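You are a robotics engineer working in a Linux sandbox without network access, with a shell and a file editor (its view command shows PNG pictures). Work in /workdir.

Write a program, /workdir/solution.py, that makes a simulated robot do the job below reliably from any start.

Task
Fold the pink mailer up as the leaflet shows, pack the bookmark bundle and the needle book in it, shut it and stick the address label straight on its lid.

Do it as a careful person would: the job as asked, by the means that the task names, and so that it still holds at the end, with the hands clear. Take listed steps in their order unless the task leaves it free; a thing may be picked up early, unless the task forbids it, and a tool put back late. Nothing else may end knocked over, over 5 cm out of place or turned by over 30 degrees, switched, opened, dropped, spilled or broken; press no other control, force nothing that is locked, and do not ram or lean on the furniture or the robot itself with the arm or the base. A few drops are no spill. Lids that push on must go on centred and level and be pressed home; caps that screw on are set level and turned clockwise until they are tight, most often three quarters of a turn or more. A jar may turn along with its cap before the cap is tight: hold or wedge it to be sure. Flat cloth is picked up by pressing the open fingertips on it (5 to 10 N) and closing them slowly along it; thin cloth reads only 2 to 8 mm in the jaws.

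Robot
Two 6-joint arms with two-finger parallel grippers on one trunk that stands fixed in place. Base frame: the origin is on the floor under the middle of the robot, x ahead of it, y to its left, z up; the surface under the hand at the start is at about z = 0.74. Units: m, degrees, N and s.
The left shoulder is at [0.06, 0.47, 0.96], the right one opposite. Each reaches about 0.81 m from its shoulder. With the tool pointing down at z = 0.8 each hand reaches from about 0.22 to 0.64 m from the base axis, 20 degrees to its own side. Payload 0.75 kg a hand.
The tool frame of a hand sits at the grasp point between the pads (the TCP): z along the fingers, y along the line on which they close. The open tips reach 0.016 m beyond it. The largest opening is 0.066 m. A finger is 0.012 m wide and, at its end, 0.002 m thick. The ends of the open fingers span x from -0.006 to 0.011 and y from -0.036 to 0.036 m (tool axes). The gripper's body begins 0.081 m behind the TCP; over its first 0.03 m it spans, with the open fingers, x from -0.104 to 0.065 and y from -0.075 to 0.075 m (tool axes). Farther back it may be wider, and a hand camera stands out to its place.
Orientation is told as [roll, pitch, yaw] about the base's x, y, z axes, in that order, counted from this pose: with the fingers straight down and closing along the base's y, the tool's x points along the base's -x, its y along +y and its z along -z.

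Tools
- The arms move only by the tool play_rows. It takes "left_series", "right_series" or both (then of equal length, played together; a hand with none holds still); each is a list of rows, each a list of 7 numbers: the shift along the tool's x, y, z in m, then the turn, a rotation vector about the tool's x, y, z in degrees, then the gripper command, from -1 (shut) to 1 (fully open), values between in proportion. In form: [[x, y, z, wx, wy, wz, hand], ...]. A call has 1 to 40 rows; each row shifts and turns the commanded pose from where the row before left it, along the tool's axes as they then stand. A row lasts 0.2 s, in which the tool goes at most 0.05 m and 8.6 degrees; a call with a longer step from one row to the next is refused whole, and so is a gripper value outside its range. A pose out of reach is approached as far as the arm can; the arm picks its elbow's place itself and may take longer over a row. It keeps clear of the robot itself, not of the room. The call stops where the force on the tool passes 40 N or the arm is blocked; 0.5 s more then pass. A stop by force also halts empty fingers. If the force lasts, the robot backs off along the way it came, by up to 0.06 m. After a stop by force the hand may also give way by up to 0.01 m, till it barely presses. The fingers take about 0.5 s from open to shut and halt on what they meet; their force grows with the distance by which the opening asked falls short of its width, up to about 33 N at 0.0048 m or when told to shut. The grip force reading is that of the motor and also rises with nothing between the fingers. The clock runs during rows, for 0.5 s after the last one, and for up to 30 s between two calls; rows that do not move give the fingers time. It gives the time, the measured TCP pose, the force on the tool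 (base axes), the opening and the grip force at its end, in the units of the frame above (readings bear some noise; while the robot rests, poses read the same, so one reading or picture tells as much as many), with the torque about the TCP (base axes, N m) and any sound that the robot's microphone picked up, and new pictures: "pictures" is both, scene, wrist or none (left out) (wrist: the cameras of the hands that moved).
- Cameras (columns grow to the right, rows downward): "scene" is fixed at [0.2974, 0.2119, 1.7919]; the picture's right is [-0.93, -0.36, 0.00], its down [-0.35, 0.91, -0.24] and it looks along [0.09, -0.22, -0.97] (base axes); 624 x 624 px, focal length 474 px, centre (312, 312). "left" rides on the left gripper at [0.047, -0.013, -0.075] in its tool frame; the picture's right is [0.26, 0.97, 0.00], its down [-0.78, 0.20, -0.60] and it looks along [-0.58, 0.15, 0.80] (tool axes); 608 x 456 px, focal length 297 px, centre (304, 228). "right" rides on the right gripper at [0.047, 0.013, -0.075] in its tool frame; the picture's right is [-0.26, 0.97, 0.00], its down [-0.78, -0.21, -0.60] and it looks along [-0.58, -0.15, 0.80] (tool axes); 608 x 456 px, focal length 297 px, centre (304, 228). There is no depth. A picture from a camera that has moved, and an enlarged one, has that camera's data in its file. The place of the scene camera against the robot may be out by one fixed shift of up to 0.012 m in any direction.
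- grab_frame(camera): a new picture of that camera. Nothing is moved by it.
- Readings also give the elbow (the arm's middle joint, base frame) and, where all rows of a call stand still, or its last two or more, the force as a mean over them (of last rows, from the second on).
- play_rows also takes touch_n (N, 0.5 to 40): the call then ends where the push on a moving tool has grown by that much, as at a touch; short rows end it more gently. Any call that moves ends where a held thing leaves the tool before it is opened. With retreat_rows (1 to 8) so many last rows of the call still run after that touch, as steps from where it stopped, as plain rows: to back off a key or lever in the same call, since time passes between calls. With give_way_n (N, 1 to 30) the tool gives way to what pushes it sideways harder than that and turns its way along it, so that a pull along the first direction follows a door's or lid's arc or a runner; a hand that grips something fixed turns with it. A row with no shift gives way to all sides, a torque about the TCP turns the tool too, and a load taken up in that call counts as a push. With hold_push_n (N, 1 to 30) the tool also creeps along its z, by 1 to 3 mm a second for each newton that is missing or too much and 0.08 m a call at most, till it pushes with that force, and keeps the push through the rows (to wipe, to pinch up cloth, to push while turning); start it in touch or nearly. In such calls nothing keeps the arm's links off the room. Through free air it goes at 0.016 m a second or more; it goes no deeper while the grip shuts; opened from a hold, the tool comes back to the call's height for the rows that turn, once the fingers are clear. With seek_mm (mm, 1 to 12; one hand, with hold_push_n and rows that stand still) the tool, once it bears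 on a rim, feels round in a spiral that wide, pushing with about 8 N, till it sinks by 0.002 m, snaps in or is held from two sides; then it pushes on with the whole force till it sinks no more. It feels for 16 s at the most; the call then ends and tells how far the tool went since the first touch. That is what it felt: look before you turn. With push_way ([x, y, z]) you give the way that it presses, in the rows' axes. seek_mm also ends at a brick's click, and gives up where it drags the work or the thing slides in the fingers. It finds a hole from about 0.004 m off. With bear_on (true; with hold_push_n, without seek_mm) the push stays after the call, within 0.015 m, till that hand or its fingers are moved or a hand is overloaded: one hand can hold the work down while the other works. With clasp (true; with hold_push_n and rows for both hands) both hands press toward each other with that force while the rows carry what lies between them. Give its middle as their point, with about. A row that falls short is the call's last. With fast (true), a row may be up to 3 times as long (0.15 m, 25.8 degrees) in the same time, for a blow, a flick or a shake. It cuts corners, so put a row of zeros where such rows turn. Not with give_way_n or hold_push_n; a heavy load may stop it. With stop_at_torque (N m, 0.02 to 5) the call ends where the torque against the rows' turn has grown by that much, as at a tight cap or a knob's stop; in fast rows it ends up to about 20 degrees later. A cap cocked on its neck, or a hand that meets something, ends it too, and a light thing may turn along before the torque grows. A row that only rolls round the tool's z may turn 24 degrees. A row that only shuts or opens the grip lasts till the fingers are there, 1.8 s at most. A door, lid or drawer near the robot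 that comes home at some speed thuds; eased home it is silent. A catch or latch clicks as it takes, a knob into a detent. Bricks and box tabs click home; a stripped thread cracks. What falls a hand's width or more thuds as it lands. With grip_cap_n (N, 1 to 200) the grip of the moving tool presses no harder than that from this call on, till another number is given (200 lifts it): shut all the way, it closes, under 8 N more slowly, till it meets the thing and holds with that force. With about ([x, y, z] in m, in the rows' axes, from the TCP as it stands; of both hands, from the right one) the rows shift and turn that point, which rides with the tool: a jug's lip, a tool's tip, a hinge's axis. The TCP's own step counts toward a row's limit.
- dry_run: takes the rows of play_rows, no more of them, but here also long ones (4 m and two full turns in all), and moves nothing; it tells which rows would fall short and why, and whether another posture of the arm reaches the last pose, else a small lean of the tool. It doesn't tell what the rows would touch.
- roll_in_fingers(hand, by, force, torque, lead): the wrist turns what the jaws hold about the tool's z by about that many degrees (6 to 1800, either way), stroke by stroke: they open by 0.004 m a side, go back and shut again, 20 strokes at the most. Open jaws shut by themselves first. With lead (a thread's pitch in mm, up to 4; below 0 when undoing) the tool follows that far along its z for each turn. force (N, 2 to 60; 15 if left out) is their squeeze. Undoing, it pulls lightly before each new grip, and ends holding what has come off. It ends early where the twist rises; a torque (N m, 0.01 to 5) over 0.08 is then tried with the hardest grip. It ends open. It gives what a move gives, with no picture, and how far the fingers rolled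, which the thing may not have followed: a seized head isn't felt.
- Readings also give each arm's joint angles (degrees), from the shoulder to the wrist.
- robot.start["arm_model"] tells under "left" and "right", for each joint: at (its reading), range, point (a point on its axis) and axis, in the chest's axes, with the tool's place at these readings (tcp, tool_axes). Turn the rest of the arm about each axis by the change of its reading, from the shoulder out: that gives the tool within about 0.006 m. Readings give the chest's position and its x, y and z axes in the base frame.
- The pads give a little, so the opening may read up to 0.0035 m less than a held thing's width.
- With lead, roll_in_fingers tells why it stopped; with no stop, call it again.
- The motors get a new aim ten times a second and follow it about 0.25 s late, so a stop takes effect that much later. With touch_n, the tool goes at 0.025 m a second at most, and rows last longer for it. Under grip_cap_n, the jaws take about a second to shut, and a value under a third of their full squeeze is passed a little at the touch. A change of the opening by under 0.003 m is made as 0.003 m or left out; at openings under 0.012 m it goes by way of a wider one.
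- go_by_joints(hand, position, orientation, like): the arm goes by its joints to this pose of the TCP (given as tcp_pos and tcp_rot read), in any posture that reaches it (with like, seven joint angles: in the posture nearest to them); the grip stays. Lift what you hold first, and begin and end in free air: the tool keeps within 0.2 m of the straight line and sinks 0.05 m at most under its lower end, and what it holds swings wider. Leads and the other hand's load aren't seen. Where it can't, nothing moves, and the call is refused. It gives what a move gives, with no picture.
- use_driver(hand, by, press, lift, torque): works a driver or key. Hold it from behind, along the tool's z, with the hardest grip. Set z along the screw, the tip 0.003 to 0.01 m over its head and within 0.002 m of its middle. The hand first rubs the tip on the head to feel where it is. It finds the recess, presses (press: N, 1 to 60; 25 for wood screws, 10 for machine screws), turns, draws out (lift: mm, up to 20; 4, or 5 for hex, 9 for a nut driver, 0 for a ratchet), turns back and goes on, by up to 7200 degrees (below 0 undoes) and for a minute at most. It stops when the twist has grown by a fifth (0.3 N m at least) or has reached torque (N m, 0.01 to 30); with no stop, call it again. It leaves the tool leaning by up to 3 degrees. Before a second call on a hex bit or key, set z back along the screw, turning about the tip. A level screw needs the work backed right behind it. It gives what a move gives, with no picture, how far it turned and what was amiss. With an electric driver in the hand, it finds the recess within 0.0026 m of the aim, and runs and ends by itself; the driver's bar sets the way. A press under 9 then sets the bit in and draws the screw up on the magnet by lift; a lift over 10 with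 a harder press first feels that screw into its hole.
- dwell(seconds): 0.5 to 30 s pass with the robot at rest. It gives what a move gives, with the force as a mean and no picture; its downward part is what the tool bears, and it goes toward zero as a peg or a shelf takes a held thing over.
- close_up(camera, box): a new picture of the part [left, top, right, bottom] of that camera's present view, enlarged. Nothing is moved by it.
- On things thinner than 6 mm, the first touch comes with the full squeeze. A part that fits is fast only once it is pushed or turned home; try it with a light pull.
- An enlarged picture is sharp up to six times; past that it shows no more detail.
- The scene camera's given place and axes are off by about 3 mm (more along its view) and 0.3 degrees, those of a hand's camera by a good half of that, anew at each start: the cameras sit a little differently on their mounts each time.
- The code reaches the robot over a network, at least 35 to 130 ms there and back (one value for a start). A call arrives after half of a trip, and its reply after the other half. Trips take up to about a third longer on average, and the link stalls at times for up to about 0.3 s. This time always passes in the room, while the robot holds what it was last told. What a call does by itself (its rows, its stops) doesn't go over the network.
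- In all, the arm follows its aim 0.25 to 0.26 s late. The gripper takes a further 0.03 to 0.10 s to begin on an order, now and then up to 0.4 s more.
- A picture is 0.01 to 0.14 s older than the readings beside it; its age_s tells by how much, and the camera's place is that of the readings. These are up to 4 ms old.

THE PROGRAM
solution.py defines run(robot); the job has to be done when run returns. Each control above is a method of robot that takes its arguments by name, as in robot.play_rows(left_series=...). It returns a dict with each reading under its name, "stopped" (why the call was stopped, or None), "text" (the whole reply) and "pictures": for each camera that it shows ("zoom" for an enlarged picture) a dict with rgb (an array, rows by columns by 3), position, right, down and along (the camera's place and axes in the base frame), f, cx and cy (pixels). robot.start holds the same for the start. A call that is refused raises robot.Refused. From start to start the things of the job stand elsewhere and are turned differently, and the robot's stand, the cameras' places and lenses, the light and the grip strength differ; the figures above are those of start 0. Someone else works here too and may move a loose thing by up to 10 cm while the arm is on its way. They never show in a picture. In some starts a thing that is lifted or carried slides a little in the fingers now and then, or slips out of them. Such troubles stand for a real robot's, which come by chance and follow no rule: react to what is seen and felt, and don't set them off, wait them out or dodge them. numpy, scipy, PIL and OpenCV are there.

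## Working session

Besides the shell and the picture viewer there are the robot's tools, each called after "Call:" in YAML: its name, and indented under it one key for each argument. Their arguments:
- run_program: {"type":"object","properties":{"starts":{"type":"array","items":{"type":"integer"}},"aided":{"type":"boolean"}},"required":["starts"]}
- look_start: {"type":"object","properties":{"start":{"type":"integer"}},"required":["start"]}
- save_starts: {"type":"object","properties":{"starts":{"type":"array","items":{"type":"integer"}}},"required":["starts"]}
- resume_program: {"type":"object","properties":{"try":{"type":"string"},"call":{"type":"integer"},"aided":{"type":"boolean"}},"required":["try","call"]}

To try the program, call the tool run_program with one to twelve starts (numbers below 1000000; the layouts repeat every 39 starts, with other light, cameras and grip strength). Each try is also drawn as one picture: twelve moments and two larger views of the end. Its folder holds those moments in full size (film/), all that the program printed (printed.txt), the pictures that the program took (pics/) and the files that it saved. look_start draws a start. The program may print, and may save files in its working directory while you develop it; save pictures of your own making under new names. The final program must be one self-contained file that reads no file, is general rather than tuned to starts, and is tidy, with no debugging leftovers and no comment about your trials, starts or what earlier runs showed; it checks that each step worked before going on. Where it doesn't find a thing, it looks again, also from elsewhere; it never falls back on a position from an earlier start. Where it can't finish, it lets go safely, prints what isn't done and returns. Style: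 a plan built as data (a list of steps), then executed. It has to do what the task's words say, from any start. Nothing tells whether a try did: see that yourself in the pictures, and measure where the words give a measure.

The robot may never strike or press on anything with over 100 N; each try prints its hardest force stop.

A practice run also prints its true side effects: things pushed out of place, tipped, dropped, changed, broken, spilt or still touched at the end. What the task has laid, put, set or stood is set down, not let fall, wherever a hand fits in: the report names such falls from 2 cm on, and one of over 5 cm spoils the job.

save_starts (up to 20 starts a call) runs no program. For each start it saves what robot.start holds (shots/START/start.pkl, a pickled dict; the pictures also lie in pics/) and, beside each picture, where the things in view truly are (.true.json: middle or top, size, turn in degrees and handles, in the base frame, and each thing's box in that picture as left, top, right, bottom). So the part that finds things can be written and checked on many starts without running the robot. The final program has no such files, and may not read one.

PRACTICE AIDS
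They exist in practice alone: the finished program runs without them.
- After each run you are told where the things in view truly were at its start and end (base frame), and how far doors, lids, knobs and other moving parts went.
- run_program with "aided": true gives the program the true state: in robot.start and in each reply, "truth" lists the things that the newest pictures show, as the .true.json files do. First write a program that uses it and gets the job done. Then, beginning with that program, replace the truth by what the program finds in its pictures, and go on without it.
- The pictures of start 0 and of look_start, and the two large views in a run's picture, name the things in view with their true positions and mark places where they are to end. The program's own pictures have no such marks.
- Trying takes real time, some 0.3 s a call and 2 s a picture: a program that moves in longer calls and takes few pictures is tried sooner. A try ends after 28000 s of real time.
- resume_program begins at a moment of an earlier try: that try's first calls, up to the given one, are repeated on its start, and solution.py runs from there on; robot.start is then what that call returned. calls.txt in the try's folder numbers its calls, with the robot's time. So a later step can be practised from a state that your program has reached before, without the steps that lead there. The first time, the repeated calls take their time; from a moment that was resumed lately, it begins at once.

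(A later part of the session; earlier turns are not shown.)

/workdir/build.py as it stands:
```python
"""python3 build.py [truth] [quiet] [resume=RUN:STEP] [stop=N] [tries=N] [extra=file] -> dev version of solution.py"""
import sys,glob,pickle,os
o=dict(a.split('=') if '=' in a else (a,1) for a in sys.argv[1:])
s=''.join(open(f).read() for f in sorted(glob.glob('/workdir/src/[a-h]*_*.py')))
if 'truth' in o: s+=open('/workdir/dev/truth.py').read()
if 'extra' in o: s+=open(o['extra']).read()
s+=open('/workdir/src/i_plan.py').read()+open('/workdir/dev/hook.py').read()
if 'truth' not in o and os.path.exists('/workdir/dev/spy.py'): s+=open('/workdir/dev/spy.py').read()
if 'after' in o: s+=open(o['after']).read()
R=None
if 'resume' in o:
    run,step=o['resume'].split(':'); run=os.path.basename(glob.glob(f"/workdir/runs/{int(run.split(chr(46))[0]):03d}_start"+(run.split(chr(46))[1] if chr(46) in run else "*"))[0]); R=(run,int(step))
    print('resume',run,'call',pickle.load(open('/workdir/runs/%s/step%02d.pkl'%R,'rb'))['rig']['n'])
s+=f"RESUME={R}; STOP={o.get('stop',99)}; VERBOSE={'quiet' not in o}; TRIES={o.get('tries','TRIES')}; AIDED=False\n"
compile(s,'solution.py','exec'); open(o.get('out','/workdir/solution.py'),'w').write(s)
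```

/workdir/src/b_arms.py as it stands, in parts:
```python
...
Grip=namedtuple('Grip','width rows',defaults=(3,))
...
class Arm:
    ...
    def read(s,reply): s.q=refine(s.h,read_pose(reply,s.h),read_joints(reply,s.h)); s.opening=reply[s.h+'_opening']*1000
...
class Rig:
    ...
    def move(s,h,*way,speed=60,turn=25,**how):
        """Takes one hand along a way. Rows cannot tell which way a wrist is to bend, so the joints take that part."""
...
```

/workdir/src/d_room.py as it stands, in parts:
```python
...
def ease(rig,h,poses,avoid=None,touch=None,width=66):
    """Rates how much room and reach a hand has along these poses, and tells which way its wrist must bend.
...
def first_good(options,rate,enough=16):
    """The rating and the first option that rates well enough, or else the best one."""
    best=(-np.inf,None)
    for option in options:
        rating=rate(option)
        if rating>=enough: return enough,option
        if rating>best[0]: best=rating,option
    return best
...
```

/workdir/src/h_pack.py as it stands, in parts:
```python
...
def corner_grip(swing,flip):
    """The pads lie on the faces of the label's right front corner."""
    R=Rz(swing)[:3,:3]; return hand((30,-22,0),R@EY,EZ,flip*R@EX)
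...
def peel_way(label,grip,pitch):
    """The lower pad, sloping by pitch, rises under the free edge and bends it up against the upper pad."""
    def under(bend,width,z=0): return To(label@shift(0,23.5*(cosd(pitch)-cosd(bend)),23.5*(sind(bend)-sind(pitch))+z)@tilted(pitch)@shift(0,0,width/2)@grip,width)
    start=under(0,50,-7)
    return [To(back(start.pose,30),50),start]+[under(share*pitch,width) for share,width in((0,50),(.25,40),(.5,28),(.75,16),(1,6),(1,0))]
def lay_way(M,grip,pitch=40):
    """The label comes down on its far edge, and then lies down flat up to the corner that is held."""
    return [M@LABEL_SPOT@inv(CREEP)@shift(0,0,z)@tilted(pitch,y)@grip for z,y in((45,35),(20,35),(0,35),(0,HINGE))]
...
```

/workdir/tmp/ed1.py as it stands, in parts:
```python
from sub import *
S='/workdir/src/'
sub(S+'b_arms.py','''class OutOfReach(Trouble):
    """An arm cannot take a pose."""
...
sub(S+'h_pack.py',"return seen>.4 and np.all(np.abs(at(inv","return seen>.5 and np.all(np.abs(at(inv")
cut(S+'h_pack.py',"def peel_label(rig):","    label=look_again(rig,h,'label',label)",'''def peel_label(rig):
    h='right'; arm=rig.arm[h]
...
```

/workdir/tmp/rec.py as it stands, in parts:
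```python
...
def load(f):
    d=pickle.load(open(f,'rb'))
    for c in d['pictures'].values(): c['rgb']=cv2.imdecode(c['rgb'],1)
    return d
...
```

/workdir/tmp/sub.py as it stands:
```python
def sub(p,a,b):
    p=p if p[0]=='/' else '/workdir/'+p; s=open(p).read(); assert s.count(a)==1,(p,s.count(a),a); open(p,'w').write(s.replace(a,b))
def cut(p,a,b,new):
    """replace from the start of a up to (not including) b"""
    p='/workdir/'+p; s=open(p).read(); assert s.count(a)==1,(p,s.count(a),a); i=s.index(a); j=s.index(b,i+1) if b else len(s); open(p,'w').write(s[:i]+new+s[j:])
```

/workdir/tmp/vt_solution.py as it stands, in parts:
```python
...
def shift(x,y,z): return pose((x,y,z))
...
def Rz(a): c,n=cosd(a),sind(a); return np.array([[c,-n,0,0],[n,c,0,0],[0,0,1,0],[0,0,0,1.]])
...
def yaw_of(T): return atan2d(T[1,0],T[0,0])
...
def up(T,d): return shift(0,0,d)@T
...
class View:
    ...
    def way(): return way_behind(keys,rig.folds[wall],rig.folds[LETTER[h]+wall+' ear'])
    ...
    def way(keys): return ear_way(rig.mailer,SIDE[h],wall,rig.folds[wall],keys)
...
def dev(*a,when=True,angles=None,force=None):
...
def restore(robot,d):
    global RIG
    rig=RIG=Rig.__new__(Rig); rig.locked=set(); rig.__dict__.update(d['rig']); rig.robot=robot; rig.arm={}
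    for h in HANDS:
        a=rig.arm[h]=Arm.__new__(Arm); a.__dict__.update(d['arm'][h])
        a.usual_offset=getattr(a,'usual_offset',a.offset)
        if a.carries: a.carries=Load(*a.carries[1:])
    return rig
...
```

```bash
cd /workdir && cat src/g_fold.py
```

```text
## Folding
Edge=namedtuple('Edge','point outward span camera grip angle')
WING_EDGE=Edge((129.1,168),EX,56,EY,6,24)
EAR_EDGE=Edge((134.6,-77),EX,53,EY,6,28)
SIDE_EDGE=Edge((213.3,-22),EX,58,-EY,11,29)
def pry_pose(M,sg,edge,angle,width,side=0):
    """The inner fingertip stands beside a crease; the hand is turned about it by angle and leans sideways by side."""
    out=edge.outward; along=(sind(angle)*out-cosd(angle)*EZ)*cosd(side)+sind(side)*edge.camera
    T=posed(M,sg,np.array([*edge.point,2.6])-edge.span*out,along,cosd(angle)*out+sind(angle)*EZ,edge.camera,-width/2)
    return T@shift(-5.8*np.sign(side),0,0)
def pry_poses(M,sg,edge,side=0):
    down=pry_pose(M,sg,edge,-2,edge.span+8,side); return [up(down,40),down,pry_pose(M,sg,edge,edge.angle,edge.span,side)]
def pry(rig,h,name,edge):
    """Starts a flat flap: one fingertip stands beside its crease, the other takes its cut edge and lifts it."""
    arm=rig.arm[h]; width=min(66,edge.span+9); side=first_good((0,15,25,35),lambda side:ease(rig,h,pry_poses(rig.mailer,SIDE[h],edge,side))[0])[1]
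    def place(angle,width): return pry_pose(rig.mailer,SIDE[h],edge,angle,width,side)
    for roll in(-2,-2.7,-1.3):
        approach(rig,h,pry_poses(rig.mailer,SIDE[h],edge,side),width,name,then=[up(place(roll,width),14)])
        if rig.folds[name]>=6: return
        rig.move(h,up(place(roll,width),6),place(roll,width),Push(2.5*edge.grip+4),speed=20); dev('lag',arm.lag().round(1))
        arm.held_width=edge.span; rig.move(h,To(place(roll,edge.span+1),0),Grip(0,8),grip_cap_n=edge.grip); span=arm.opening; dev('pinch',name,round(span,1))
        if abs(span-edge.span)<7:
            arm.q_wanted=arm.solve(place(roll,span)); rig.folds[name]=edge.angle
            rig.move(h,place(20,span),To(place(edge.angle,span),None,np.maximum(arm.force,-23)),turn=15,wait=2); dev('pried',round(arm.opening,1),angles=name,force=h); rig.folds[name]=4
        arm.held_width=0; rig.move(h,Push(1.5*edge.grip)); rig.move(h,To(arm.goal(),66,.8*arm.force),Push(0),up(arm.goal(),30),grip_cap_n=200); look(rig,name,slack=3)
        if rig.folds[name]>=6: return
    raise Trouble(f'the {name} does not come up')
Key=namedtuple('Key','angle x radius depth slope swing width')
def wall_pose(M,sg,wall,key):
    """The pad behind a long wall: its tip at x, radius from the crease and depth into the card."""
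    out=EY if wall=='back' else -EY; along=-cosd(key.slope)*(cosd(key.swing)*EX+sind(key.swing)*out)-sind(key.slope)*EZ
    return posed(M@folded(wall,{wall:key.angle}),sg,key.x*EX+(51.5+key.radius)*out+key.depth*EZ,along,EZ,out-.3*EX,-key.width/2)
def wall_keys(*rows): return [Key(*row) for row in rows]
def key_at(keys,angle): return Key(angle,*[np.interp(angle,[key.angle for key in keys],column) for column in list(zip(*keys))[1:]])
UNDER_WING=wall_keys((0,135,116,3,42,-12,66),(0,118,116,4.5,42,-12,66))
UNDER_EAR=wall_keys((0,150,26,5,42,-15,66),(1,124,26,4,42,-15,66),(0,105,42,5,44,-15,66))
OVERFOLD={'back':wall_keys((2,68,110,4,36,-10,66),(15,68,100,-3,26,-4,66),(30,72,82,0,12,8,66),(45,72,66,0,4,20,50),(60,72,53,0,0,28,20),(74,72,50,0,0,25,20),(88,72,50,0,-2,25,20),(103,72,50,0,-8,25,24),(119,72,50,0,-16,25,28),(130,72,50,0,-24,20,28),(141,72,50,0,-34,15,28),(150,72,50,0,-44,10,28),(157,72,50,0,-49,5,28),(158,72,50,0,-49,5,28)),
 'front':wall_keys((45,58,52,0,10,22,50),(63,52,52,0,1,30,28),(77,48,52,0,-4,30,28),(91,48,52,0,-8,30,28),(105,48,52,0,-15,30,29),(118,48,52,0,-21,30,30),(131,48,52,0,-27,30,31),(141,48,52,0,-33,30,31),(146,48,52,0,-37,30,31),(146.1,48,52,0,-37,30,31))}
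LIFT_BACK=OVERFOLD['back'][:6]
LIFT_SPOTS=[((10,y,3),tilt,azimuth,roll) for y in(-5,12) for tilt in(35,48,18) for azimuth in(-55,-30,-5,15) for roll in(0,-30,30,-70)]
EAR_SPOT=((30,0,3),20,-25,-120)
OVERFOLD_SPOT={'back':((0,-18,3),38,-75,-90),'front':((72,21,3),45,0,100)}
def crease_moment(wall,angle):
    """What it takes to bend a long wall this far for the first time, in N mm."""
    return 14*min(angle,.45*angle+4.4)+np.interp(angle,[122,138,158],[0,200,500] if wall=='back' else [0,0,300])
def push_wall(rig,h,wall,keys,rest=None,inward=0,across=0):
    """Pushes a long wall through these keys with the force that its crease needs, adding to it where the hand lags."""
    arm=rig.arm[h]; extra=0
    for key in keys:
        R=(rig.mailer@folded(wall,{wall:key.angle}))[:3,:3]; rig.folds[wall]=key.angle
        need=(crease_moment(wall,key.angle) if rest is None else 14*(key.angle-rest))/key.radius
        force=R@[-SIDE[h]*across*need*sind(key.angle)**2,-inward if wall=='back' else inward,need+extra+1e-3]
        rig.move(h,To(wall_pose(rig.mailer,SIDE[h],wall,key),key.width,force),speed=40,turn=15); extra=np.clip(extra+.8*arm.lacking(R[:,2]),-3,7)
        dev('push',key.angle,round(extra,1),force=h)
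def way_behind(keys,angle,ear=0):
    """The keys that bring a finger from the side behind a long wall and its ear, which stand at these angles."""
    key=key_at(keys,angle-2)._replace(width=50); high=key._replace(depth=min(0,47*sind(ear))-8,slope=key.slope+6,swing=max(key.swing,32))
    return [high._replace(x=150),high._replace(x=115),key._replace(depth=-5)]
def reach_behind(rig,h,wall,keys):
    """Brings a finger behind a wall that stands partly raised; returns the keys that are still to go."""
    def way(): return way_behind(keys,rig.folds[wall],rig.folds[LETTER[h]+wall+' ear'])
    approach(rig,h,[wall_pose(rig.mailer,SIDE[h],wall,key) for key in way()+keys[-3:]],50,wall)
    rig.move(h,*[wall_pose(rig.mailer,SIDE[h],wall,key) for key in way()])
    return [key for key in keys if key.angle>rig.folds[wall]+2]
def leave_wall(rig,h,wall,keys,angles,rest,ear):
    """Lets a long wall spring back through these angles, and takes the hand away from it."""
    push_wall(rig,h,wall,[key._replace(width=max(key.width,38)) for key in(key_at(keys,angle) for angle in angles)],rest); rig.folds.update({wall:rest-3,'L '+wall+' ear':ear,'R '+wall+' ear':ear})
    look(rig,slack=3); way=way_behind(keys,rest-3,ear); way[-1]=way[-1]._replace(depth=way[0].depth)
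    rig.move(h,*[To(wall_pose(rig.mailer,SIDE[h],wall,key),46,(0,0,0)) for key in way[::-1]])
def overfold(rig,h,wall):
    """Bends a long wall far past upright and keeps it there a while, so that it springs back to upright."""
    keys=reach_behind(rig,h,wall,OVERFOLD[wall]); how=dict(inward=3.5,across=.6*(wall=='front'))
    if wall=='back': push_wall(rig,h,wall,keys,**how); rig.folds['lid']=-30
    else:
        for low,high,ears in((0,120,20),(120,135,0),(135,144,-15),(144,180,-30)):
            push_wall(rig,h,wall,[key for key in keys if low<key.angle<=high],**how); rig.folds.update({ear:min(ears,rig.folds[ear]) for ear in('L front ear','R front ear')}); look(rig,slack=3)
    dev('overfolded',angles=wall); rig.call('dwell',seconds=30); dev('held',angles=wall)
    leave_wall(rig,h,wall,OVERFOLD[wall],(125,91),88,-22)
def ear_pinch(M,sg,wall_angle,ear_angle,swing,width=THICK):
    """The pads lie on the faces of a front ear, close to its crease."""
    ear='LR'[sg>0]+' front ear'; frame=M@folded(ear,{'front':wall_angle,ear:ear_angle})
    return posed(frame,sg,np.array([102,-93.5,0]),-cosd(swing)*EX+sind(swing)*EY,EZ,-EY,-width/2)
LIFT_FRONT=[(0,47,-15),(10,46,-12),(25,42,-3),(45,30,12),(70,18,24),(92,12,28)]
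def lift_poses(M,h): return [wall_pose(M,SIDE[h],'back',key) for key in UNDER_WING+LIFT_BACK+way_behind(LIFT_BACK,33)[:1]]
def lift_work(h):
    M=np.eye(4); return [(h,pry_poses(M,SIDE[h],WING_EDGE,22)),(h,lift_poses(M,h)),(OTHER[h],[stand(M,-SIDE[h],*LIFT_SPOTS[0])])]
def raise_back(rig):
    """Starts the back wall by way of a lid wing."""
    look(rig,'back','lid'); h=handier(rig,lift_work); holder=OTHER[h]; wing=LETTER[h]+'wing'; make_room(rig,lift_work(h)); park(rig,holder)
    spot=best_spot(rig,holder,LIFT_SPOTS,{'back':72})
    if rig.folds['back']<8:
        pry(rig,h,wing,WING_EDGE); poses=lift_poses(rig.mailer,h); travel(rig,h,up(poses[0],60),ease(rig,h,poses)[1]); hold_floor(rig,holder,spot,20); look(rig)
        rig.move(h,up(lift_poses(rig.mailer,h)[0],6),free=True); rig.settle(h); keys=UNDER_WING+LIFT_BACK
    else:
        hold_floor(rig,holder,spot,20); keys=reach_behind(rig,h,'back',LIFT_BACK)
    push_wall(rig,h,'back',keys); dev('lifted',angles=('back','lid')); rig.folds[wing]=10; leave_wall(rig,h,'back',LIFT_BACK,(56,40),36,0)
def back_work(h):
    M=np.eye(4); sg=SIDE[h]; keys=OVERFOLD['back']; keys=way_behind(keys,33)+keys[3:6]+keys[7:-1:2]+way_behind(keys,85,-22)[::-2]
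    return [(h,[wall_pose(M,sg,'back',key) for key in keys]),(OTHER[h],[stand(M,-sg,*OVERFOLD_SPOT['back'])]),*front_work()]
def front_work():
    M=np.eye(4); work=[('left',pry_poses(M,-1,EAR_EDGE)),('left',[wall_pose(M,-1,'front',UNDER_EAR[0])]+[ear_pinch(M,-1,*key) for key in LIFT_FRONT]),('left',[wall_pose(M,-1,'front',key) for key in way_behind(OVERFOLD['front'],43)[:1]+OVERFOLD['front'][:-1:3]])]
    return work+[('right',[stand(M,1,*spot)]) for spot in(EAR_SPOT,OVERFOLD_SPOT['front'])]
def stand_back(rig):
    look(rig,'back','lid'); h=handier(rig,back_work); pin(rig,OTHER[h],OVERFOLD_SPOT['back'],back_work(h),27); overfold(rig,h,'back')
def raise_front(rig):
    """Starts the front wall by its left ear."""
    h='left'; ear='L front ear'; make_room(rig,front_work()); park(rig,'right'); look(rig,'front')
    if rig.folds['front']<7: pry(rig,h,ear,EAR_EDGE)
    keys=[key._replace(angle=max(key.angle,rig.folds['front']-3)) for key in UNDER_EAR]; lift=[key for key in LIFT_FRONT if key[0]>keys[0].angle+3]; start=(keys[0].angle,*LIFT_FRONT[0][1:])
    poses=[wall_pose(rig.mailer,-1,'front',key) for key in keys]+[ear_pinch(rig.mailer,-1,*key) for key in lift]
    travel(rig,h,shift(0,30,60)@poses[0],ease(rig,h,poses)[1],66); hold_floor(rig,'right',EAR_SPOT); look(rig)
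    rig.move(h,up(wall_pose(rig.mailer,-1,'front',keys[0]),4),free=True); rig.settle(h)
    rig.folds[ear]=47; rig.move(h,*[wall_pose(rig.mailer,-1,'front',key) for key in keys],ear_pinch(rig.mailer,-1,*start,66),To(ear_pinch(rig.mailer,-1,*start,4),4),speed=40); pinch(rig,h,THICK,'front ear')
    for key in lift:
        rig.folds.update({'front':key[0],ear:key[1]}); normal=(rig.mailer@folded('front',rig.folds))[:3,2]
        rig.move(h,To(ear_pinch(rig.mailer,-1,*key),None,normal*crease_moment('front',key[0])/42),speed=40,turn=15); dev('lift',key[0],round(rig.arm[h].opening,1),angles='front',force=h)
    rig.folds.update({'front':45,ear:20}); T=ear_pinch(rig.mailer,-1,45,22,16); rig.move(h,To(T,None,(0,0,0))); unpinch(rig,h,26,back(T,55))
def stand_front(rig):
    hold_floor(rig,'right',OVERFOLD_SPOT['front'],26); overfold(rig,'left','front')
def wall_is_raised(rig,wall):
    look(rig,wall,'lid',slack=3); return rig.folds[wall]>=(24 if wall=='back' else 33)
def wall_stands(rig,wall):
    look(rig,wall,'lid',slack=3); return rig.folds[wall]>=79
# The fingers pass astride a long wall: x of the tips, how far the inner pad is before the card, the opening.
EAR_WAY=[(155,-32,14),(116,-32,14),(120,6,26),(110,26,34),(92,32,38),(76,31,37),(72,34,30),(65,28,24),(61,17,13)]
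EAR_WAY_OUT=[(72,40,36),(80,46,43),(92,50,50),(110,46,50),(140,40,50)]
def ear_way(M,sg,wall,angle,keys):
    """The hand sinks a little as it goes in, to pass under the lid's wing."""
    def key(x,gap,width): sunk=np.interp(x,[68,92],[3.5,0]); return Key(angle,x,28-sunk,gap-width,0,32-sunk,width)
    return [To(wall_pose(M,sg,wall,key(*row)),row[2]) for row in keys]
def fold_ear(rig,h,wall):
    """Sweeps an ear in with the inner finger and squeezes it toward its wall, so that it springs back to square."""
    ear=LETTER[h]+wall+' ear'; look(rig,'front','back',ear); steady(rig,h,*side_work(rig,h,'ears'),spot=FAR_SPOT)
    def way(keys): return ear_way(rig.mailer,SIDE[h],wall,rig.folds[wall],keys)
    def way_behind_ear(): gap=min(-24,47*sind(rig.folds[ear])-14); return [(x,gap,width) for x,_,width in EAR_WAY[:2]]
    approach(rig,h,way(way_behind_ear()+EAR_WAY[2:]),14,wall,ear)
    for keys,angle,speed in((way_behind_ear()+EAR_WAY[2:6],100,50),(EAR_WAY[6:8],135,30),(EAR_WAY[8:],160,15)): rig.folds[ear]=angle; rig.move(h,*way(keys),speed=speed)
    rig.call('dwell',seconds=6); dev('squeezed',round(rig.arm[h].opening,1),angles=ear,force=h); rig.folds[ear]=94; rig.move(h,*way(EAR_WAY_OUT),speed=40)
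def ear_is_in(rig,h,wall):
    ear=LETTER[h]+wall+' ear'; look(rig,ear); return rig.folds[ear]>80
def side_pose(M,sg,x,z,slope,camera,offset):
    """The fingers point in across a side of the blank and down by slope; the tip of one pad is at x, z."""
    return posed(M,sg,np.array([x,-3*(camera[1]<0),z]),-cosd(slope)*EX-sind(slope)*EZ,sind(slope)*EX-cosd(slope)*EZ,camera,offset)
def hook_way(M,sg,keys): return [side_pose(M,sg,x,z,slope,EY,33) for x,z,slope in keys]
def roll_way(M,sg,keys): return [To(side_pose(M,sg,x,z,slope,-EY,-width/2),width) for x,z,slope,width in keys]
HOOK=[(223,34,57),(223,4,57),(204,4,55),(189,14,46),(177,38,35),(151,69,28),(122,87,28),(92,92,28)]
UNHOOK=[(130,83,28),(165,60,30),(215,62,34),(215,110,60)]
ROLL_UP=[(205,68,84,66),(170,76,80,66),(135,90,74,66),(100,88,72,66),(80,84,72,66)]
ROLL_IN=[(67,72,72,62),(61,56,72,52),(53,44,76,54),(62,39,84,42),(70,36,94,33),(73,34,101,29)]
ROLL_AGAIN=[(97,100,72,44),(97,59,72,44),(81,60,72,44),(68,63,72,44),(70,61,74,25),(69,53,76,26),(63,45,79,32),(57,36,85,38),(63,33,93,33),(71,33,100,26)]
ROLL_SHUT=[(76,35,100,24),(80,36,94,16),(83,36,89,10),(83,39,86,10)]
ROLL_DOWN=[(83,36,88,10),(83,30,92,10),(83,26,96,10),(83,25,99,10),(83,24,100,10),(83,22,100,10),(83,20,100,10)]
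DOWN_GRIPS=(24,24,24,24,20,17,14)
ROLL_OFF=[(83,30,92,10),(84,100,90,10)]
PRESS=[(85.5,102,90,0),(85.5,69,90,0),(85.5,62,90,0)]
def is_curled(rig,h): return rig.folds[LETTER[h]+'top']+rig.folds[LETTER[h]+'inner']>85
def side_work(rig,h,stage):
    """The runs of poses for a stage of the work on one side; the left side is done in one place."""
    M=np.eye(4); sg=SIDE[h]; roll=ROLL_AGAIN[::3] if is_curled(rig,h) else ROLL_UP[::2]+ROLL_IN[2::3]
    stages={'ears':[[to.pose for to in ear_way(M,sg,wall,min(87,rig.folds[wall]),[(155,-42,14),(116,-42,14),*EAR_WAY[2::2]])] for wall in('front','back')],'pry':[pry_poses(M,sg,SIDE_EDGE)],
            'hook':[hook_way(M,sg,HOOK[1::2]+UNHOOK[-2:])],'roll':[[to.pose for to in roll_way(M,sg,roll+ROLL_DOWN[-1:])]]}
    return stages[stage] if h=='right' else sum(stages.values(),[])
def raise_side(rig,h):
    """Gets a finger under a side of the blank and breaks the crease of its outer wall."""
    side=LETTER[h]; sg=SIDE[h]
    steady(rig,h,*side_work(rig,h,'pry')); pry(rig,h,side+'inner',SIDE_EDGE); steady(rig,h,*side_work(rig,h,'hook'))
    way=hook_way(rig.mailer,sg,HOOK); approach(rig,h,way,66,then=[up(way[1],10)])
    way=hook_way(rig.mailer,sg,HOOK); rig.folds.update({side+'outer':84,side+'top':6,side+'inner':16}); rig.move(h,up(way[1],3),*way[1:],speed=50); dev('hooked',angles=side+'outer',force=h)
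    rig.folds.update({side+'outer':44,side+'top':4,side+'inner':14}); rig.move(h,*hook_way(rig.mailer,sg,UNHOOK),speed=80)
def side_is_raised(rig,h):
    side=LETTER[h]; look(rig,side+'outer',side+'inner'); return at(folded(side+'inner',rig.folds),(213*SIDE[h],0,0))[2]>76
def roll_side(rig,h):
    """Rolls a side over the ears, squeezes the double wall shut and slides down it till its tab clicks home."""
    side=LETTER[h]; arm=rig.arm[h]; steady(rig,h,*side_work(rig,h,'roll'))
    rise,roll=(ROLL_AGAIN[:2],ROLL_AGAIN[2:]) if is_curled(rig,h) else (ROLL_UP,ROLL_IN)
    def way(keys): return roll_way(rig.mailer,SIDE[h],keys)
    approach(rig,h,way(rise+roll+ROLL_DOWN),rise[0][3]); rig.clicked=False; rig.folds[side+'outer']=90; rig.move(h,*way(rise),speed=50)
    rig.folds.update({side+'top':90,side+'inner':45,side+'front ear':90,side+'back ear':90})
    for to in way(roll): rig.move(h,to,speed=30,turn=20); dev('roll',angles=(side+'outer',side+'top',side+'inner'),force=h)
    rig.folds[side+'inner']=90
    for to in way(ROLL_SHUT):
        rig.move(h,To(to.pose,0),Grip(0),speed=10,turn=10,grip_cap_n=24); dev('shut',round(arm.opening,1),angles=(side+'outer',side+'top',side+'inner'),force=h)
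        if arm.opening<10.5: break
    for to,grip in zip(way(ROLL_DOWN),DOWN_GRIPS):
        if rig.clicked or not 7<arm.opening<13: break
        rig.move(h,to.pose,speed=15,wait=1,grip_cap_n=grip); dev('down',round(arm.opening,1),rig.clicked,angles=(side+'outer',side+'top',side+'inner'),force=h)
    rig.move(h,way(ROLL_OFF)[0].pose,speed=30); unpinch(rig,h,28,way(ROLL_OFF)[1].pose)
def side_stands(rig,h):
    """Whether the tab holds a rolled side upright; if the side has sprung back, this sees how it lies now."""
    names=[LETTER[h]+name for name in('outer','top','inner')]; look(rig,*names,slack=2,otherwise=dict(zip(names,(52,54,62)))); stands=rig.folds[names[0]]>82
    if stands: rig.folds.update(dict.fromkeys(names,90))
    return stands
def lock_side(rig,h):
    """Rolls a side in; then presses on top of it, which seats its tab and squares the long walls."""
    def way(): return [to.pose for to in roll_way(rig.mailer,SIDE[h],PRESS)]
    if rig.folds[LETTER[h]+'outer']<90:
        roll_side(rig,h)
        if not side_stands(rig,h): raise Trouble(f'the {h} side has sprung back')
    approach(rig,h,way(),0); above,over,on_top=way(); rig.move(h,over,speed=40); rig.move(h,on_top,Push(30),Grip(0,2),Push(0),over,speed=15); rig.move(h,above); rig.locked.add(h)
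    dev('pressed',rig.clicked,angles=[LETTER[h]+x for x in('outer','top','inner')])
def side_is_locked(rig,h): return side_stands(rig,h) and h in rig.locked
def turn_flap(rig,h,name,grip,angle,rest,seconds):
    """Pinches a flap of the lid and turns it by angle; grip gives the hand's pose for each angle of the flap."""
    start=rig.folds[name]; turns=np.linspace(start,angle,5)[1:]
    approach(rig,h,[back(grip(start),55),*map(grip,[start,*turns])],50,'lid',name); start=rig.folds[name]
    rig.move(h,back(grip(start),45),grip(start)); pinch(rig,h,THICK,name)
    for rig.folds[name] in turns: rig.move(h,grip(rig.folds[name]),turn=20)
    rig.call('dwell',seconds=seconds); dev('turned',angles=name); rig.folds[name]=rest
    rig.move(h,grip((angle+rest)/2),grip(rest+2)); unpinch(rig,h,30,back(grip(rest+2),58))
def tuck_pose(M,folds,angle): return posed(M@folded('tuck',dict(folds,tuck=angle)),1,np.array([52,233.9,THICK/2]),-cosd(25)*EX-sind(25)*EY,EZ,EY)
def fold_tuck(rig):
    look(rig,'lid','tuck'); poses=[tuck_pose(np.eye(4),rig.folds,angle) for angle in(0,60,120)]; steady(rig,'right',[back(poses[0],55),*poses])
    turn_flap(rig,'right','tuck',lambda angle:tuck_pose(rig.mailer,rig.folds,angle),120,66,10)
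def tuck_is_bent(rig):
    look(rig,'lid','tuck'); return rig.folds['tuck']>55
def wing_pose(M,sg,folds,angle):
    wing='LR'[sg>0]+' wing'; return posed(M@folded(wing,{**folds,wing:angle}),sg,np.array([99.5,160,THICK/2]),-sind(55)*EX-cosd(55)*EY,EZ,EY)
def lid_way(M,sg,folds,keys):
    """Both pads lie along the lid: x of their tips, how far the front one is before the card, the opening, the push."""
    frame=M@folded('lid',folds)
    return [To(posed(frame,sg,np.array([x,160.5,gap-width]),-cosd(35)*EX-sind(35)*EY,EZ,EY-.3*EX,-width/2),width,-sg*push*M[:3,0]) for x,gap,width,push in keys]
WING_WAY=[(140,28,40,0),(106,28,40,0),(94,36,48,3),(79,38,48,7),(65,35,41,8),(55,28,30,5),(48,18,17,0),(47,15,14,0)]
WING_WAY_OUT=[(56,36,40,0),(70,48,54,0),(84,54,62,0),(102,54,62,0),(140,46,62,0)]
def fold_wing(rig,h):
    """Turns a wing of the lid in, then squeezes it toward the lid, so that it springs back to a little past square."""
    wing=LETTER[h]+'wing'; sg=SIDE[h]; look(rig,'lid',wing); turns=[wing_pose(np.eye(4),sg,rig.folds,angle) for angle in(0,55,108)]
    steady(rig,h,[back(turns[0],55),*turns],[to.pose for to in lid_way(np.eye(4),sg,rig.folds,WING_WAY[::3])])
    if rig.folds[wing]<45: turn_flap(rig,h,wing,lambda angle:wing_pose(rig.mailer,sg,rig.folds,angle),108,55,3)
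    approach(rig,h,lid_way(rig.mailer,sg,rig.folds,WING_WAY),40,'lid')
    for to,rig.folds[wing] in zip(lid_way(rig.mailer,sg,rig.folds,WING_WAY),(55,55,70,90,110,130,150,156)): rig.move(h,to,speed=30)
    rig.call('dwell',seconds=5); dev('squeezed',angles=wing); rig.folds[wing]=96; rig.move(h,*lid_way(rig.mailer,sg,rig.folds,WING_WAY_OUT),speed=40)
def wing_is_in(rig,h):
    wing=LETTER[h]+'wing'; look(rig,'lid',wing); return rig.folds[wing]>88
```

```bash
cd /workdir/tmp && sed -i "s#    p='/workdir/'+p; s=open(p).read(); assert s.count(a)==1,(p,s.count(a),a); i=#    p=p if p[0]=='/' else '/workdir/'+p; s=open(p).read(); assert s.count(a)==1,(p,s.count(a),a); i=#" sub.py && python3 - <<'E'
s=open('ed1.py').read(); i=s.index("cut(S+'h_pack.py'"); exec("from sub import *\nS='/workdir/src/'\n"+s[i:])
E
cd ..; grep -n "def peel_label" -A16 src/h_pack.py | cut -c1-150; cat dev/fake2.py | head -60; cat dev/truth.py | head -40
```

```text
99:def peel_label(rig):
100-    h='right'; arm=rig.arm[h]
101-    if arm.carries: return
102-    stand_clear(rig); look(rig); label=find_label(rig)
103-    def poses(grip,pitch): way=peel_way(label,grip,pitch); return [way[0].pose,way[1].pose,way[-1].pose,up(way[-1].pose,85),*lay_way(rig.mailer,gr
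104-    def rate(option): return ease(rig,h,poses(corner_grip(*option[:2]),option[2]),touch='feeder')[0]
105-    rating,(swing,flip,pitch)=first_good([(swing,flip,pitch) for pitch in(50,55,45,60,40,65,35,70) for swing in(0,-20,20) for flip in(1,-1)],rate)
106-    dev('label plan',round(rating),swing,flip,pitch)
107-    grip=corner_grip(swing,flip); start=poses(grip,pitch)[0]; travel(rig,h,up(start,15),ease(rig,h,poses(grip,pitch),touch='feeder')[1],50,[start]
108-    label=look_again(rig,h,'label',label,enough=.25); way=peel_way(label,grip,pitch); rig.move(h,*way[:2],speed=30,free=True); rig.move(h,*way[2:]
109-    dev('label pinch',round(arm.opening,1)); arm.carries=Load('label',grip,label); rig.move(h,up(way[-1].pose,20),speed=30); rig.move(h,up(way[-1]
110-def label_is_held(rig):
111-    """Brings the label over the lid, where the other hand sees how it lies in the fingers."""
112-    h='right'; arm=rig.arm[h]
113-    if not arm.carries: return False
114-    way=lay_way(rig.mailer,arm.carries.grip); travel(rig,h,way[0]); rig.settle(h); expected=arm.tip()@inv(arm.carries.grip)@tilted(DROOP)
115-    peer(rig,'left',expected); label,seen=search_thing(take_views(rig,around(expected,90),['left']),'label',expected,16,20); dev('label held',roun
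"""offline stand-in: python3 dev/fake2.py START... [-v] [-n] (tmp/fake_solution.py; checks reach, joints, clearances)"""
import sys,json,glob,pickle,numpy as np,re,time,inspect,builtins
G={}; exec(open('/workdir/tmp/fake_solution.py').read(),G); G.update(cd=G['cosd'],sd=G['sind']); B=G['BODY']; exec(open('/workdir/dev/geo.py').read(),G); globals().update({k:v for k,v in G.items() if k[0]!='_'})
def truth_of(n):
    t={}
    for f in glob.glob(f'/workdir/shots/{n%39}/pics/*.true.json'): t.update({x['name']:x for x in json.load(open(f))['things']})
    return list(t.values())
class Fake:
    Refused=ZeroDivisionError
    def __init__(s,n):
        s.n=n; s.start=pickle.load(open(f'/workdir/shots/{n%39}/start.pkl','rb')); s.start['truth']=truth_of(n); s.r=dict(s.start,pictures={}); s.rows=0; s.folds={}; s.M=None; s.out=[]; s.worst={}
    def note(s,line):
        if '-n' in sys.argv or re.match('TROUBLE|NOT |tight',line): s.out.append(f'  {G["RIG"].step[:22]}: {line}')
    def watch(s,rig,steps):
        o=[]; worst={}; new=dict(rig.folds); M=rig.mailer; n=max(map(len,steps.values()))
        for i in sorted(set(list(range(0,n,3))+[n-1])):
            t=(i+1)/n; st={h:(steps[h][min(i,len(steps[h])-1)][:2] if h in steps else (rig.arm[h].q_wanted,rig.arm[h].width)) for h in HANDS}
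            st={h:(q+rig.arm[h].offset,max(w,rig.arm[h].held_width)) for h,(q,w) in st.items()}
            f={k:s.folds.get(k,0)*(1-t)+v*t for k,v in new.items()}; Mt=between(s.M,M,t) if s.M is not None else M
            c=clearances(st,Mt,f,rig.things); P=at(Mt,card_points(f)); c.update({('card',k):box_room(b,P) for k,b in rig.things.items()}); c['card','leaflet']=leaflet_room(rig,P) if new['back']>59 else 99
            for h in HANDS: c[h[0]+'.hand','leaflet']=leaflet_room(rig,arm_points(h,*st[h]))
            for k,d in c.items(): worst[k]=min(worst.get(k,99),d)
        s.folds=new; s.M=M
        for h,p in steps.items():
            Q=np.array([x[0] for x in p]); m=np.abs(Q[:,4]).min()
            if m<9 and not any(f.function in('travel','survey') for f in inspect.stack(0)[:5]): o.append(h[0]+f' SING{m:.0f}')
        card=lambda k:k[1] in PANELS
        lim=lambda k:-99 if card(k) and '-c' not in sys.argv and re.search('tip|fing',k[0]) else -4.6 if 'tip' in k[0] and not k[1].startswith('r.') else -1.9 if 'fing' in k[0] and not k[1].startswith('r.') else 10 if k[1]=='robot' or k[1].startswith('r.') else 0 if card(k) or k[1]=='leaflet' else 3
        bad={k:d for k,d in worst.items() if d<lim(k) and not(k[1]=='tray' and 'pack' in rig.step and re.search('tip|fing',k[0])) and not(k[1]=='feeder' and 'peel' in rig.step and re.search('tip|fing',k[0]))}
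        bad={k:d for k,d in bad.items() if not(k[1] in('lid','tuck','L wing','R wing') and (re.search('stand the back|back ear',rig.step) and 'push_wall' in [f.function for f in inspect.stack(0)] or 'back ear' in rig.step or 'stand the front' in rig.step and d>-4))}
        tag='/'.join(f.function for f in inspect.stack(0)[2:] if f.function not in('play','move','settle','attempt','carry_out','run','<module>','one','_play') and f.filename=='<string>')
        if '-v' in sys.argv and (bad or o): s.out.append(' '.join(['  ',rig.step[:22]+':',tag,str(n),*o,*[f'{a}/{b}:{d:.0f}' for (a,b),d in bad.items()]]))
        for k,d in [*bad.items(),*[((x[:6],''),0) for x in o]]:
            w=s.worst.setdefault(rig.step[:22],{})
            if d<w.get(k,(99,))[0]: w[k]=(d,tag.split('/')[-2] if '/' in tag else '')
    def play_rows(s,**k):
        text=''; rig=G['RIG']
        for h in HANDS:
            if h+'_series' in k:
                a=rig.arm[h]; T=fk(h,a.q_expected); sg=-1 if h=='left' else 1; rows=len(k[h+'_series'])
                s.r[h+'_tcp_pos']=T[:3,3]/1000; s.r[h+'_tcp_rot']=Rotation.from_matrix(T[:3,:3]@DOWN).as_euler('xyz',degrees=True)
                s.r[h+'_joint angles']=np.insert(a.q_expected*[sg,1,1,sg,1,sg],2,0); s.r[h+'_opening']=max(a.width,a.held_width)/1000
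                if a.held_width==9.6 and a.goal()[2,3]<TABLE+16: text='heard: click'
        s.rows+=rows+2.5
        return dict(s.r,text=text,stopped=None)
    def go_by_joints(s,hand,like,**k):
        a=G['RIG'].arm[hand]; sg=SIDE[hand]; a.q_expected=np.delete(like,2)*[sg,1,1,sg,1,sg]; s.flips+=1; return s.play_rows(**{hand+'_series':[0]*5})
    flips=0
    def dwell(s,seconds): s.rows+=5*seconds; return dict(s.r,text='',stopped=None)
G['FAKE']=True; _play=Rig.play
def play(rig,states,**k): rig.robot.watch(rig,states); _play(rig,states,**k)
if '-f' not in sys.argv: Rig.play=play
def one(n):
    f=Fake(n); t=time.time(); G['print']=lambda *a:f.out.append(' '.join(map(str,a))) if a[0]=='FAILED' else None; G['run'](f)
    return '\n'.join([f'{n}: sim {f.rows/5:.0f}s flips {f.flips}']+f.out+[f'   {k}: '+' '.join(f'{a}/{b}:{d:.0f}({t})' for (a,b),(d,t) in w.items()) for k,w in f.worst.items()])
if __name__=='__main__':
    from multiprocessing import Pool
    starts=[int(a) for a in sys.argv[1:] if a.isdigit()] or range(39)
    with Pool(2) as p:
        for o in p.imap(one,starts): print(o,flush=True)
# ---------------------------------------------------------------- dev: truth in place of vision
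HALF=[(0,-99.3),(5.5,-100.8),(9.5,-104.8),(11,-110.3),(88,-110.3),(88,-108.2),(109.5,-106.7),(134.6,-92.3),(134.6,-58.8),(130.5,-54.5),(130.5,-53),(150.3,-53),(150.3,-48.7),(213.3,-45.6),(213.3,-10),(216.2,-8),(216.2,8),(213.3,10),(213.3,45.6),(150.3,48.7),(150.3,53),(130.5,53),(130.5,54.5),(134.6,58.8),(134.6,92.3),(109.5,106.7),(88,108.2),(88,110.8),(86.5,113.7),(94.7,117),(102.7,122.2),(112.7,131.6),(120.6,141.6),(129.1,155),(129.1,185.5),(80,203),(80,210),(74.8,210),(74.8,241),(73,248.8),(68.2,255.8),(61.2,260.3),(53,262)]
OUT_=np.array(mirrored(HALF)[:-1]); SLOT_=np.array([(82,-10.7),(82,10.7),(86.3,10.7),(86.3,-10.7)])
def edge_points_(rgb):
    im=cv2.GaussianBlur(rgb.astype('f4'),(0,0),1.0); F=im[...,0]-im[...,1]; S=im.sum(2)+30; H=F/S
    gx=cv2.Sobel(F,cv2.CV_32F,1,0)/8; gy=cv2.Sobel(F,cv2.CV_32F,0,1)/8; g=np.hypot(gx,gy)
    v,u=np.nonzero(g>6); n=-np.c_[gx[v,u],gy[v,u]]/g[v,u][:,None]; p=np.c_[u,v].astype(float)
    get=lambda I,q: map_coordinates(I,[q[:,1],q[:,0]],order=1,mode='nearest')
    a,b,c=get(g,p-n),g[v,u],get(g,p+n); k=(b>=a)&(b>c)
    p=p+n*(0.5*(a-c)/np.minimum(a-2*b+c,-1e-6))[:,None]
    k&=(get(H,p-3*n)>0.04)&(get(H,p+3.5*n)<-0.04)&(get(S,p-3*n)>250)
    return p[k],n[k]
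def fit_flat_(c,T0,M):
    p,n=edge_points_(c['rgb'])
    P,D=map(np.vstack,zip(*[outline(x,1) for x in (OUT_,SLOT_,(SLOT_*[-1,1])[::-1])]))
    P=at(M,np.c_[P,0*P[:,0]+2.6]); D=np.c_[D,0*D[:,0]]@M[:3,:3].T
    x=np.zeros(6); mk=lambda x:T0@twist(x)
    for s in [25,25,20,15,10,8,6,4,3,2,1.5,1,1,.7,.7,.7]:
        T=mk(x); u=project(c,T,P); t=project(c,T,P+.1*D)-u; t/=np.linalg.norm(t,axis=1)[:,None]+1e-12; N=np.c_[-t[:,1],t[:,0]]
        W=3*s+4
        d,j=cKDTree(np.c_[u,N*W]).query(np.c_[p,n*W])
        res=lambda x:((project(c,mk(x),P[j])-p)*N[j]).sum(1)
        r=res(x); w=1/(1+(r/s)**2)**2*(d<4*s+3)
        J=np.stack([(res(x+1e-3*e)-r)/1e-3 for e in np.eye(6)],1)
        pr=np.diag(1/np.array([10]*3+[4]*3)**2)*(5*s)**2
        x=x-np.linalg.solve(J.T@(w[:,None]*J)+pr,J.T@(w*r)+pr@x)
    return mk(x),w.mean(),np.linalg.inv(J.T@(w[:,None]*J)+1e-6*np.eye(6))
def pictures_(rig,points,cams=('scene','left','right')):
    o={}
    if FAKE: return o
    for cam in cams:
        if cam=='scene' and points is not None:
            u=project(rig.scene,rig.scene_pose,points); box=np.clip(np.r_[u.min(0)-25,u.max(0)+25],0,624).astype(int).tolist()
            o[cam]=rig.call('close_up',camera=cam,box=box)['pictures']['zoom']
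        else: o[cam]=rig.call('grab_frame',camera=cam)['pictures'][cam]
    return o
def survey(rig):
    M=rig.mailer=true_mailer(rig.truth); stand_clear(rig); record(rig,'start',pictures_(rig,None)); views=[]
    for (X,Y,Z,tilt,yaw,pit) in [(130,20,120,10,0,0),(110,-30,110,35,10,25),(120,60,130,25,70,10),(140,0,100,20,-35,20)]:
        rig.play({h:rig.arm[h].plan([Swing(rig.arm[h].solve(pose(at(on_table(np.clip(M[0,3],320,380),M[1,3],-90),(-sg*X,Y,Z)),(Rx(-sg*tilt)@Ry(pit)@Rz(-sg*yaw))[:3,:3]@DOWN),bend=1))],60,25) for h,sg in zip(HANDS,(1,-1))},wait=3,free=True)
```

```bash
cd /workdir/tmp && cat > t35.py <<'E'
from vt import *
for f in sorted(glob.glob('/workdir/runs/08[079]_*/step20.pkl')):
    rig=restore(None,pickle.load(open(f,'rb'))); h='right'; label=rig.things['feeder'][0]@shift(0,-36,37)
    def poses(grip,pitch): way=peel_way(label,grip,pitch); return [way[0].pose,way[1].pose,way[-1].pose,up(way[-1].pose,85),*lay_way(rig.mailer,grip)]
    def rate(option): return ease(rig,h,poses(corner_grip(*option[:2]),option[2]),touch='feeder')[0]
    r,o=first_good([(swing,flip,pitch) for pitch in(50,55,45,60,40,65,35,70) for swing in(0,-20,20) for flip in(1,-1)],rate)
    old=[l for l in open(f.replace('step20.pkl','log.txt')) if 'label plan' in l]
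    print(f.split('/')[3],round(r),o,ease(rig,h,poses(corner_grip(*o[:2]),o[2]),touch='feeder')[1],old[0].split('plan')[1].strip() if old else '',rig.mailer[:2,3].round(),round(yaw_of(rig.mailer)),label[:2,3].round(),round(yaw_of(label)))
E
python3 t35.py
```

```text
080_start1 16 (0, -1, 50) 1 16 0 -1 50 [353.  20.] -87 [ 370. -394.] -94
080_start10 16 (-20, 1, 50) -1 16 -20 1 50 [362.  23.] -81 [ 363. -320.] -81
080_start15 16 (20, 1, 35) -1 16 20 1 50 [325.  10.] -73 [ 391. -387.] -80
080_start28 16 (0, -1, 55) 1 16 0 -1 55 [349.  26.] -78 [ 337. -347.] -101
080_start36 16 (0, 1, 65) -1 16 0 1 65 [364.  27.] -91 [ 309. -283.] -84
080_start50 16 (-20, 1, 50) -1 16 -20 1 50 [359.  23.] -79 [ 359. -411.] -90
080_start65 15 (20, 1, 35) -1 16 0 1 50 [330.  30.] -75 [ 365. -328.] -91
087_start13 16 (0, 1, 50) -1 16 0 1 50 [347.  45.] -78 [ 380. -296.] -90
087_start18 16 (-20, 1, 50) -1 16 -20 1 50 [358.  45.] -79 [ 381. -380.] -72
087_start20 16 (-20, 1, 50) -1 16 -20 1 50 [356.  34.] -78 [ 364. -292.] -74
087_start22 1 (20, 1, 40) -1 2 20 1 50 [327.  32.] -88 [ 337. -272.] -75
087_start4 16 (0, -1, 50) 1 16 0 -1 50 [357.  12.] -79 [ 420. -398.] -99
087_start6 16 (-20, 1, 50) -1 16 -20 1 50 [366.  24.] -88 [ 360. -392.] -90
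087_start8 16 (20, 1, 35) 1 16 20 1 35 [333.  34.] -82 [ 441. -379.] -113
087_start9 16 (0, 1, 50) -1 16 0 1 50 [339.  45.] -79 [ 371. -362.] -92
089_start11 16 (-20, 1, 50) -1 16 -20 1 50 [374.  24.] -78 [ 359. -412.] -90
089_start17 16 (0, 1, 50) -1 16 -20 1 50 [386.  56.] -80 [ 377. -294.] -82
089_start19 16 (0, 1, 55) -1 16 0 1 55 [388.  30.] -79 [ 338. -343.] -99
089_start23 16 (-20, 1, 60) -1 16 -20 1 55 [371.  26.] -87 [ 331. -402.] -83
089_start25 16 (-20, 1, 65) -1 16 -20 -1 60 [338.  23.] -79 [ 309. -376.] -118
089_start27 16 (-20, 1, 50) -1 16 -20 1 50 [368.  27.] -78 [ 386. -319.] -65
089_start29 16 (-20, -1, 55) 1 16 -20 -1 55 [362.  33.] -78 [ 329. -296.] -100
089_start3 16 (-20, 1, 50) -1 16 -20 1 50 [358.  27.] -82 [ 432. -419.] -82
089_start30 16 (-20, 1, 50) -1 16 -20 1 50 [372.  32.] -82 [ 342. -238.] -110
089_start32 16 (-20, -1, 50) 1 16 0 1 50 [358.  17.] -76 [ 407. -305.] -55
089_start34 16 (0, 1, 50) -1 16 0 1 50 [371.  41.] -78 [ 358. -222.] -106
089_start7 16 (0, 1, 50) -1 16 0 1 50 [353.  20.] -77 [ 409. -387.] -98
```

```bash
cd /workdir && cat > tmp/sab2.py <<'E'
import os as _os
_S=int(_os.getcwd().split('start')[-1]) if 'start' in _os.getcwd() else -1
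DROPS={0:[('bookmark bundle',1),('needle book',3)],35:[('bookmark bundle',2),('needle book',1)],37:[('bookmark bundle',3),('needle book',2)],38:[('bookmark bundle',2),('needle book',2)]}.get(_S,[])
SHIFTS={40:{'raise the back wall':(60,40,12),'bend the tuck flap':(-60,-30,-15)},41:{'shut the lid':(70,20,15),'fold the left front ear in':(-50,-50,10)},42:{'raise the right side':(70,0,-12),'peel the label off its feeder':(50,-50,10)}}.get(_S,{})
_count={}; _check_grip=check_grip
def check_grip(rig,h):
    name=rig.arm[h].carries.name; _count[name]=_count.get(name,0)+1
    if (name,_count[name]) in DROPS: dev('SABOTAGE drop',name); rig.move(h,Grip(rig.arm[h].opening+12,4),Grip(0,5))
    _check_grip(rig,h)
_make_room,_find_label,_shut=make_room,find_label,shut
def _shift(rig):
    x,y,a=SHIFTS.pop(rig.step); dev('SABOTAGE shift',x,y,a); return shift(x,y,0)@Rz(a)
_look0=look
def look(rig,*a,**k):
    import inspect
    _look0(rig,*a,**k); who=inspect.stack(0)[1].function
    if rig.step in SHIFTS and who in('make_room','shut'): rig.mailer=rig.mailer@_shift(rig)
def find_label(rig):
    T=_find_label(rig)
    if rig.step in SHIFTS and rig.step.startswith('peel'): T=T@_shift(rig); rig.things['feeder']=(T@shift(0,36,-37),np.array([60,71,38]))
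    return T
E
python3 build.py quiet extra=tmp/sab2.py; cat tr.sh
```

```text
# sh tr.sh RUN : troubles of each start
for d in /workdir/runs/$1_start*; do echo "=== ${d##*/} $(tail -1 $d/log.txt | cut -c1-30) $(grep -c . $d/printed.txt)"; awk '/ == /{step=$4} /tight|NOTE|TROUBLE|stop:|unsettled|astray|unsure|NOT DONE/ && !/held thing/ {k=step $3 $4; if($3=="NOTE")k=step; if(k!=last)print "  step" step, substr($0,1,125); last=k}' $d/log.txt; done
```

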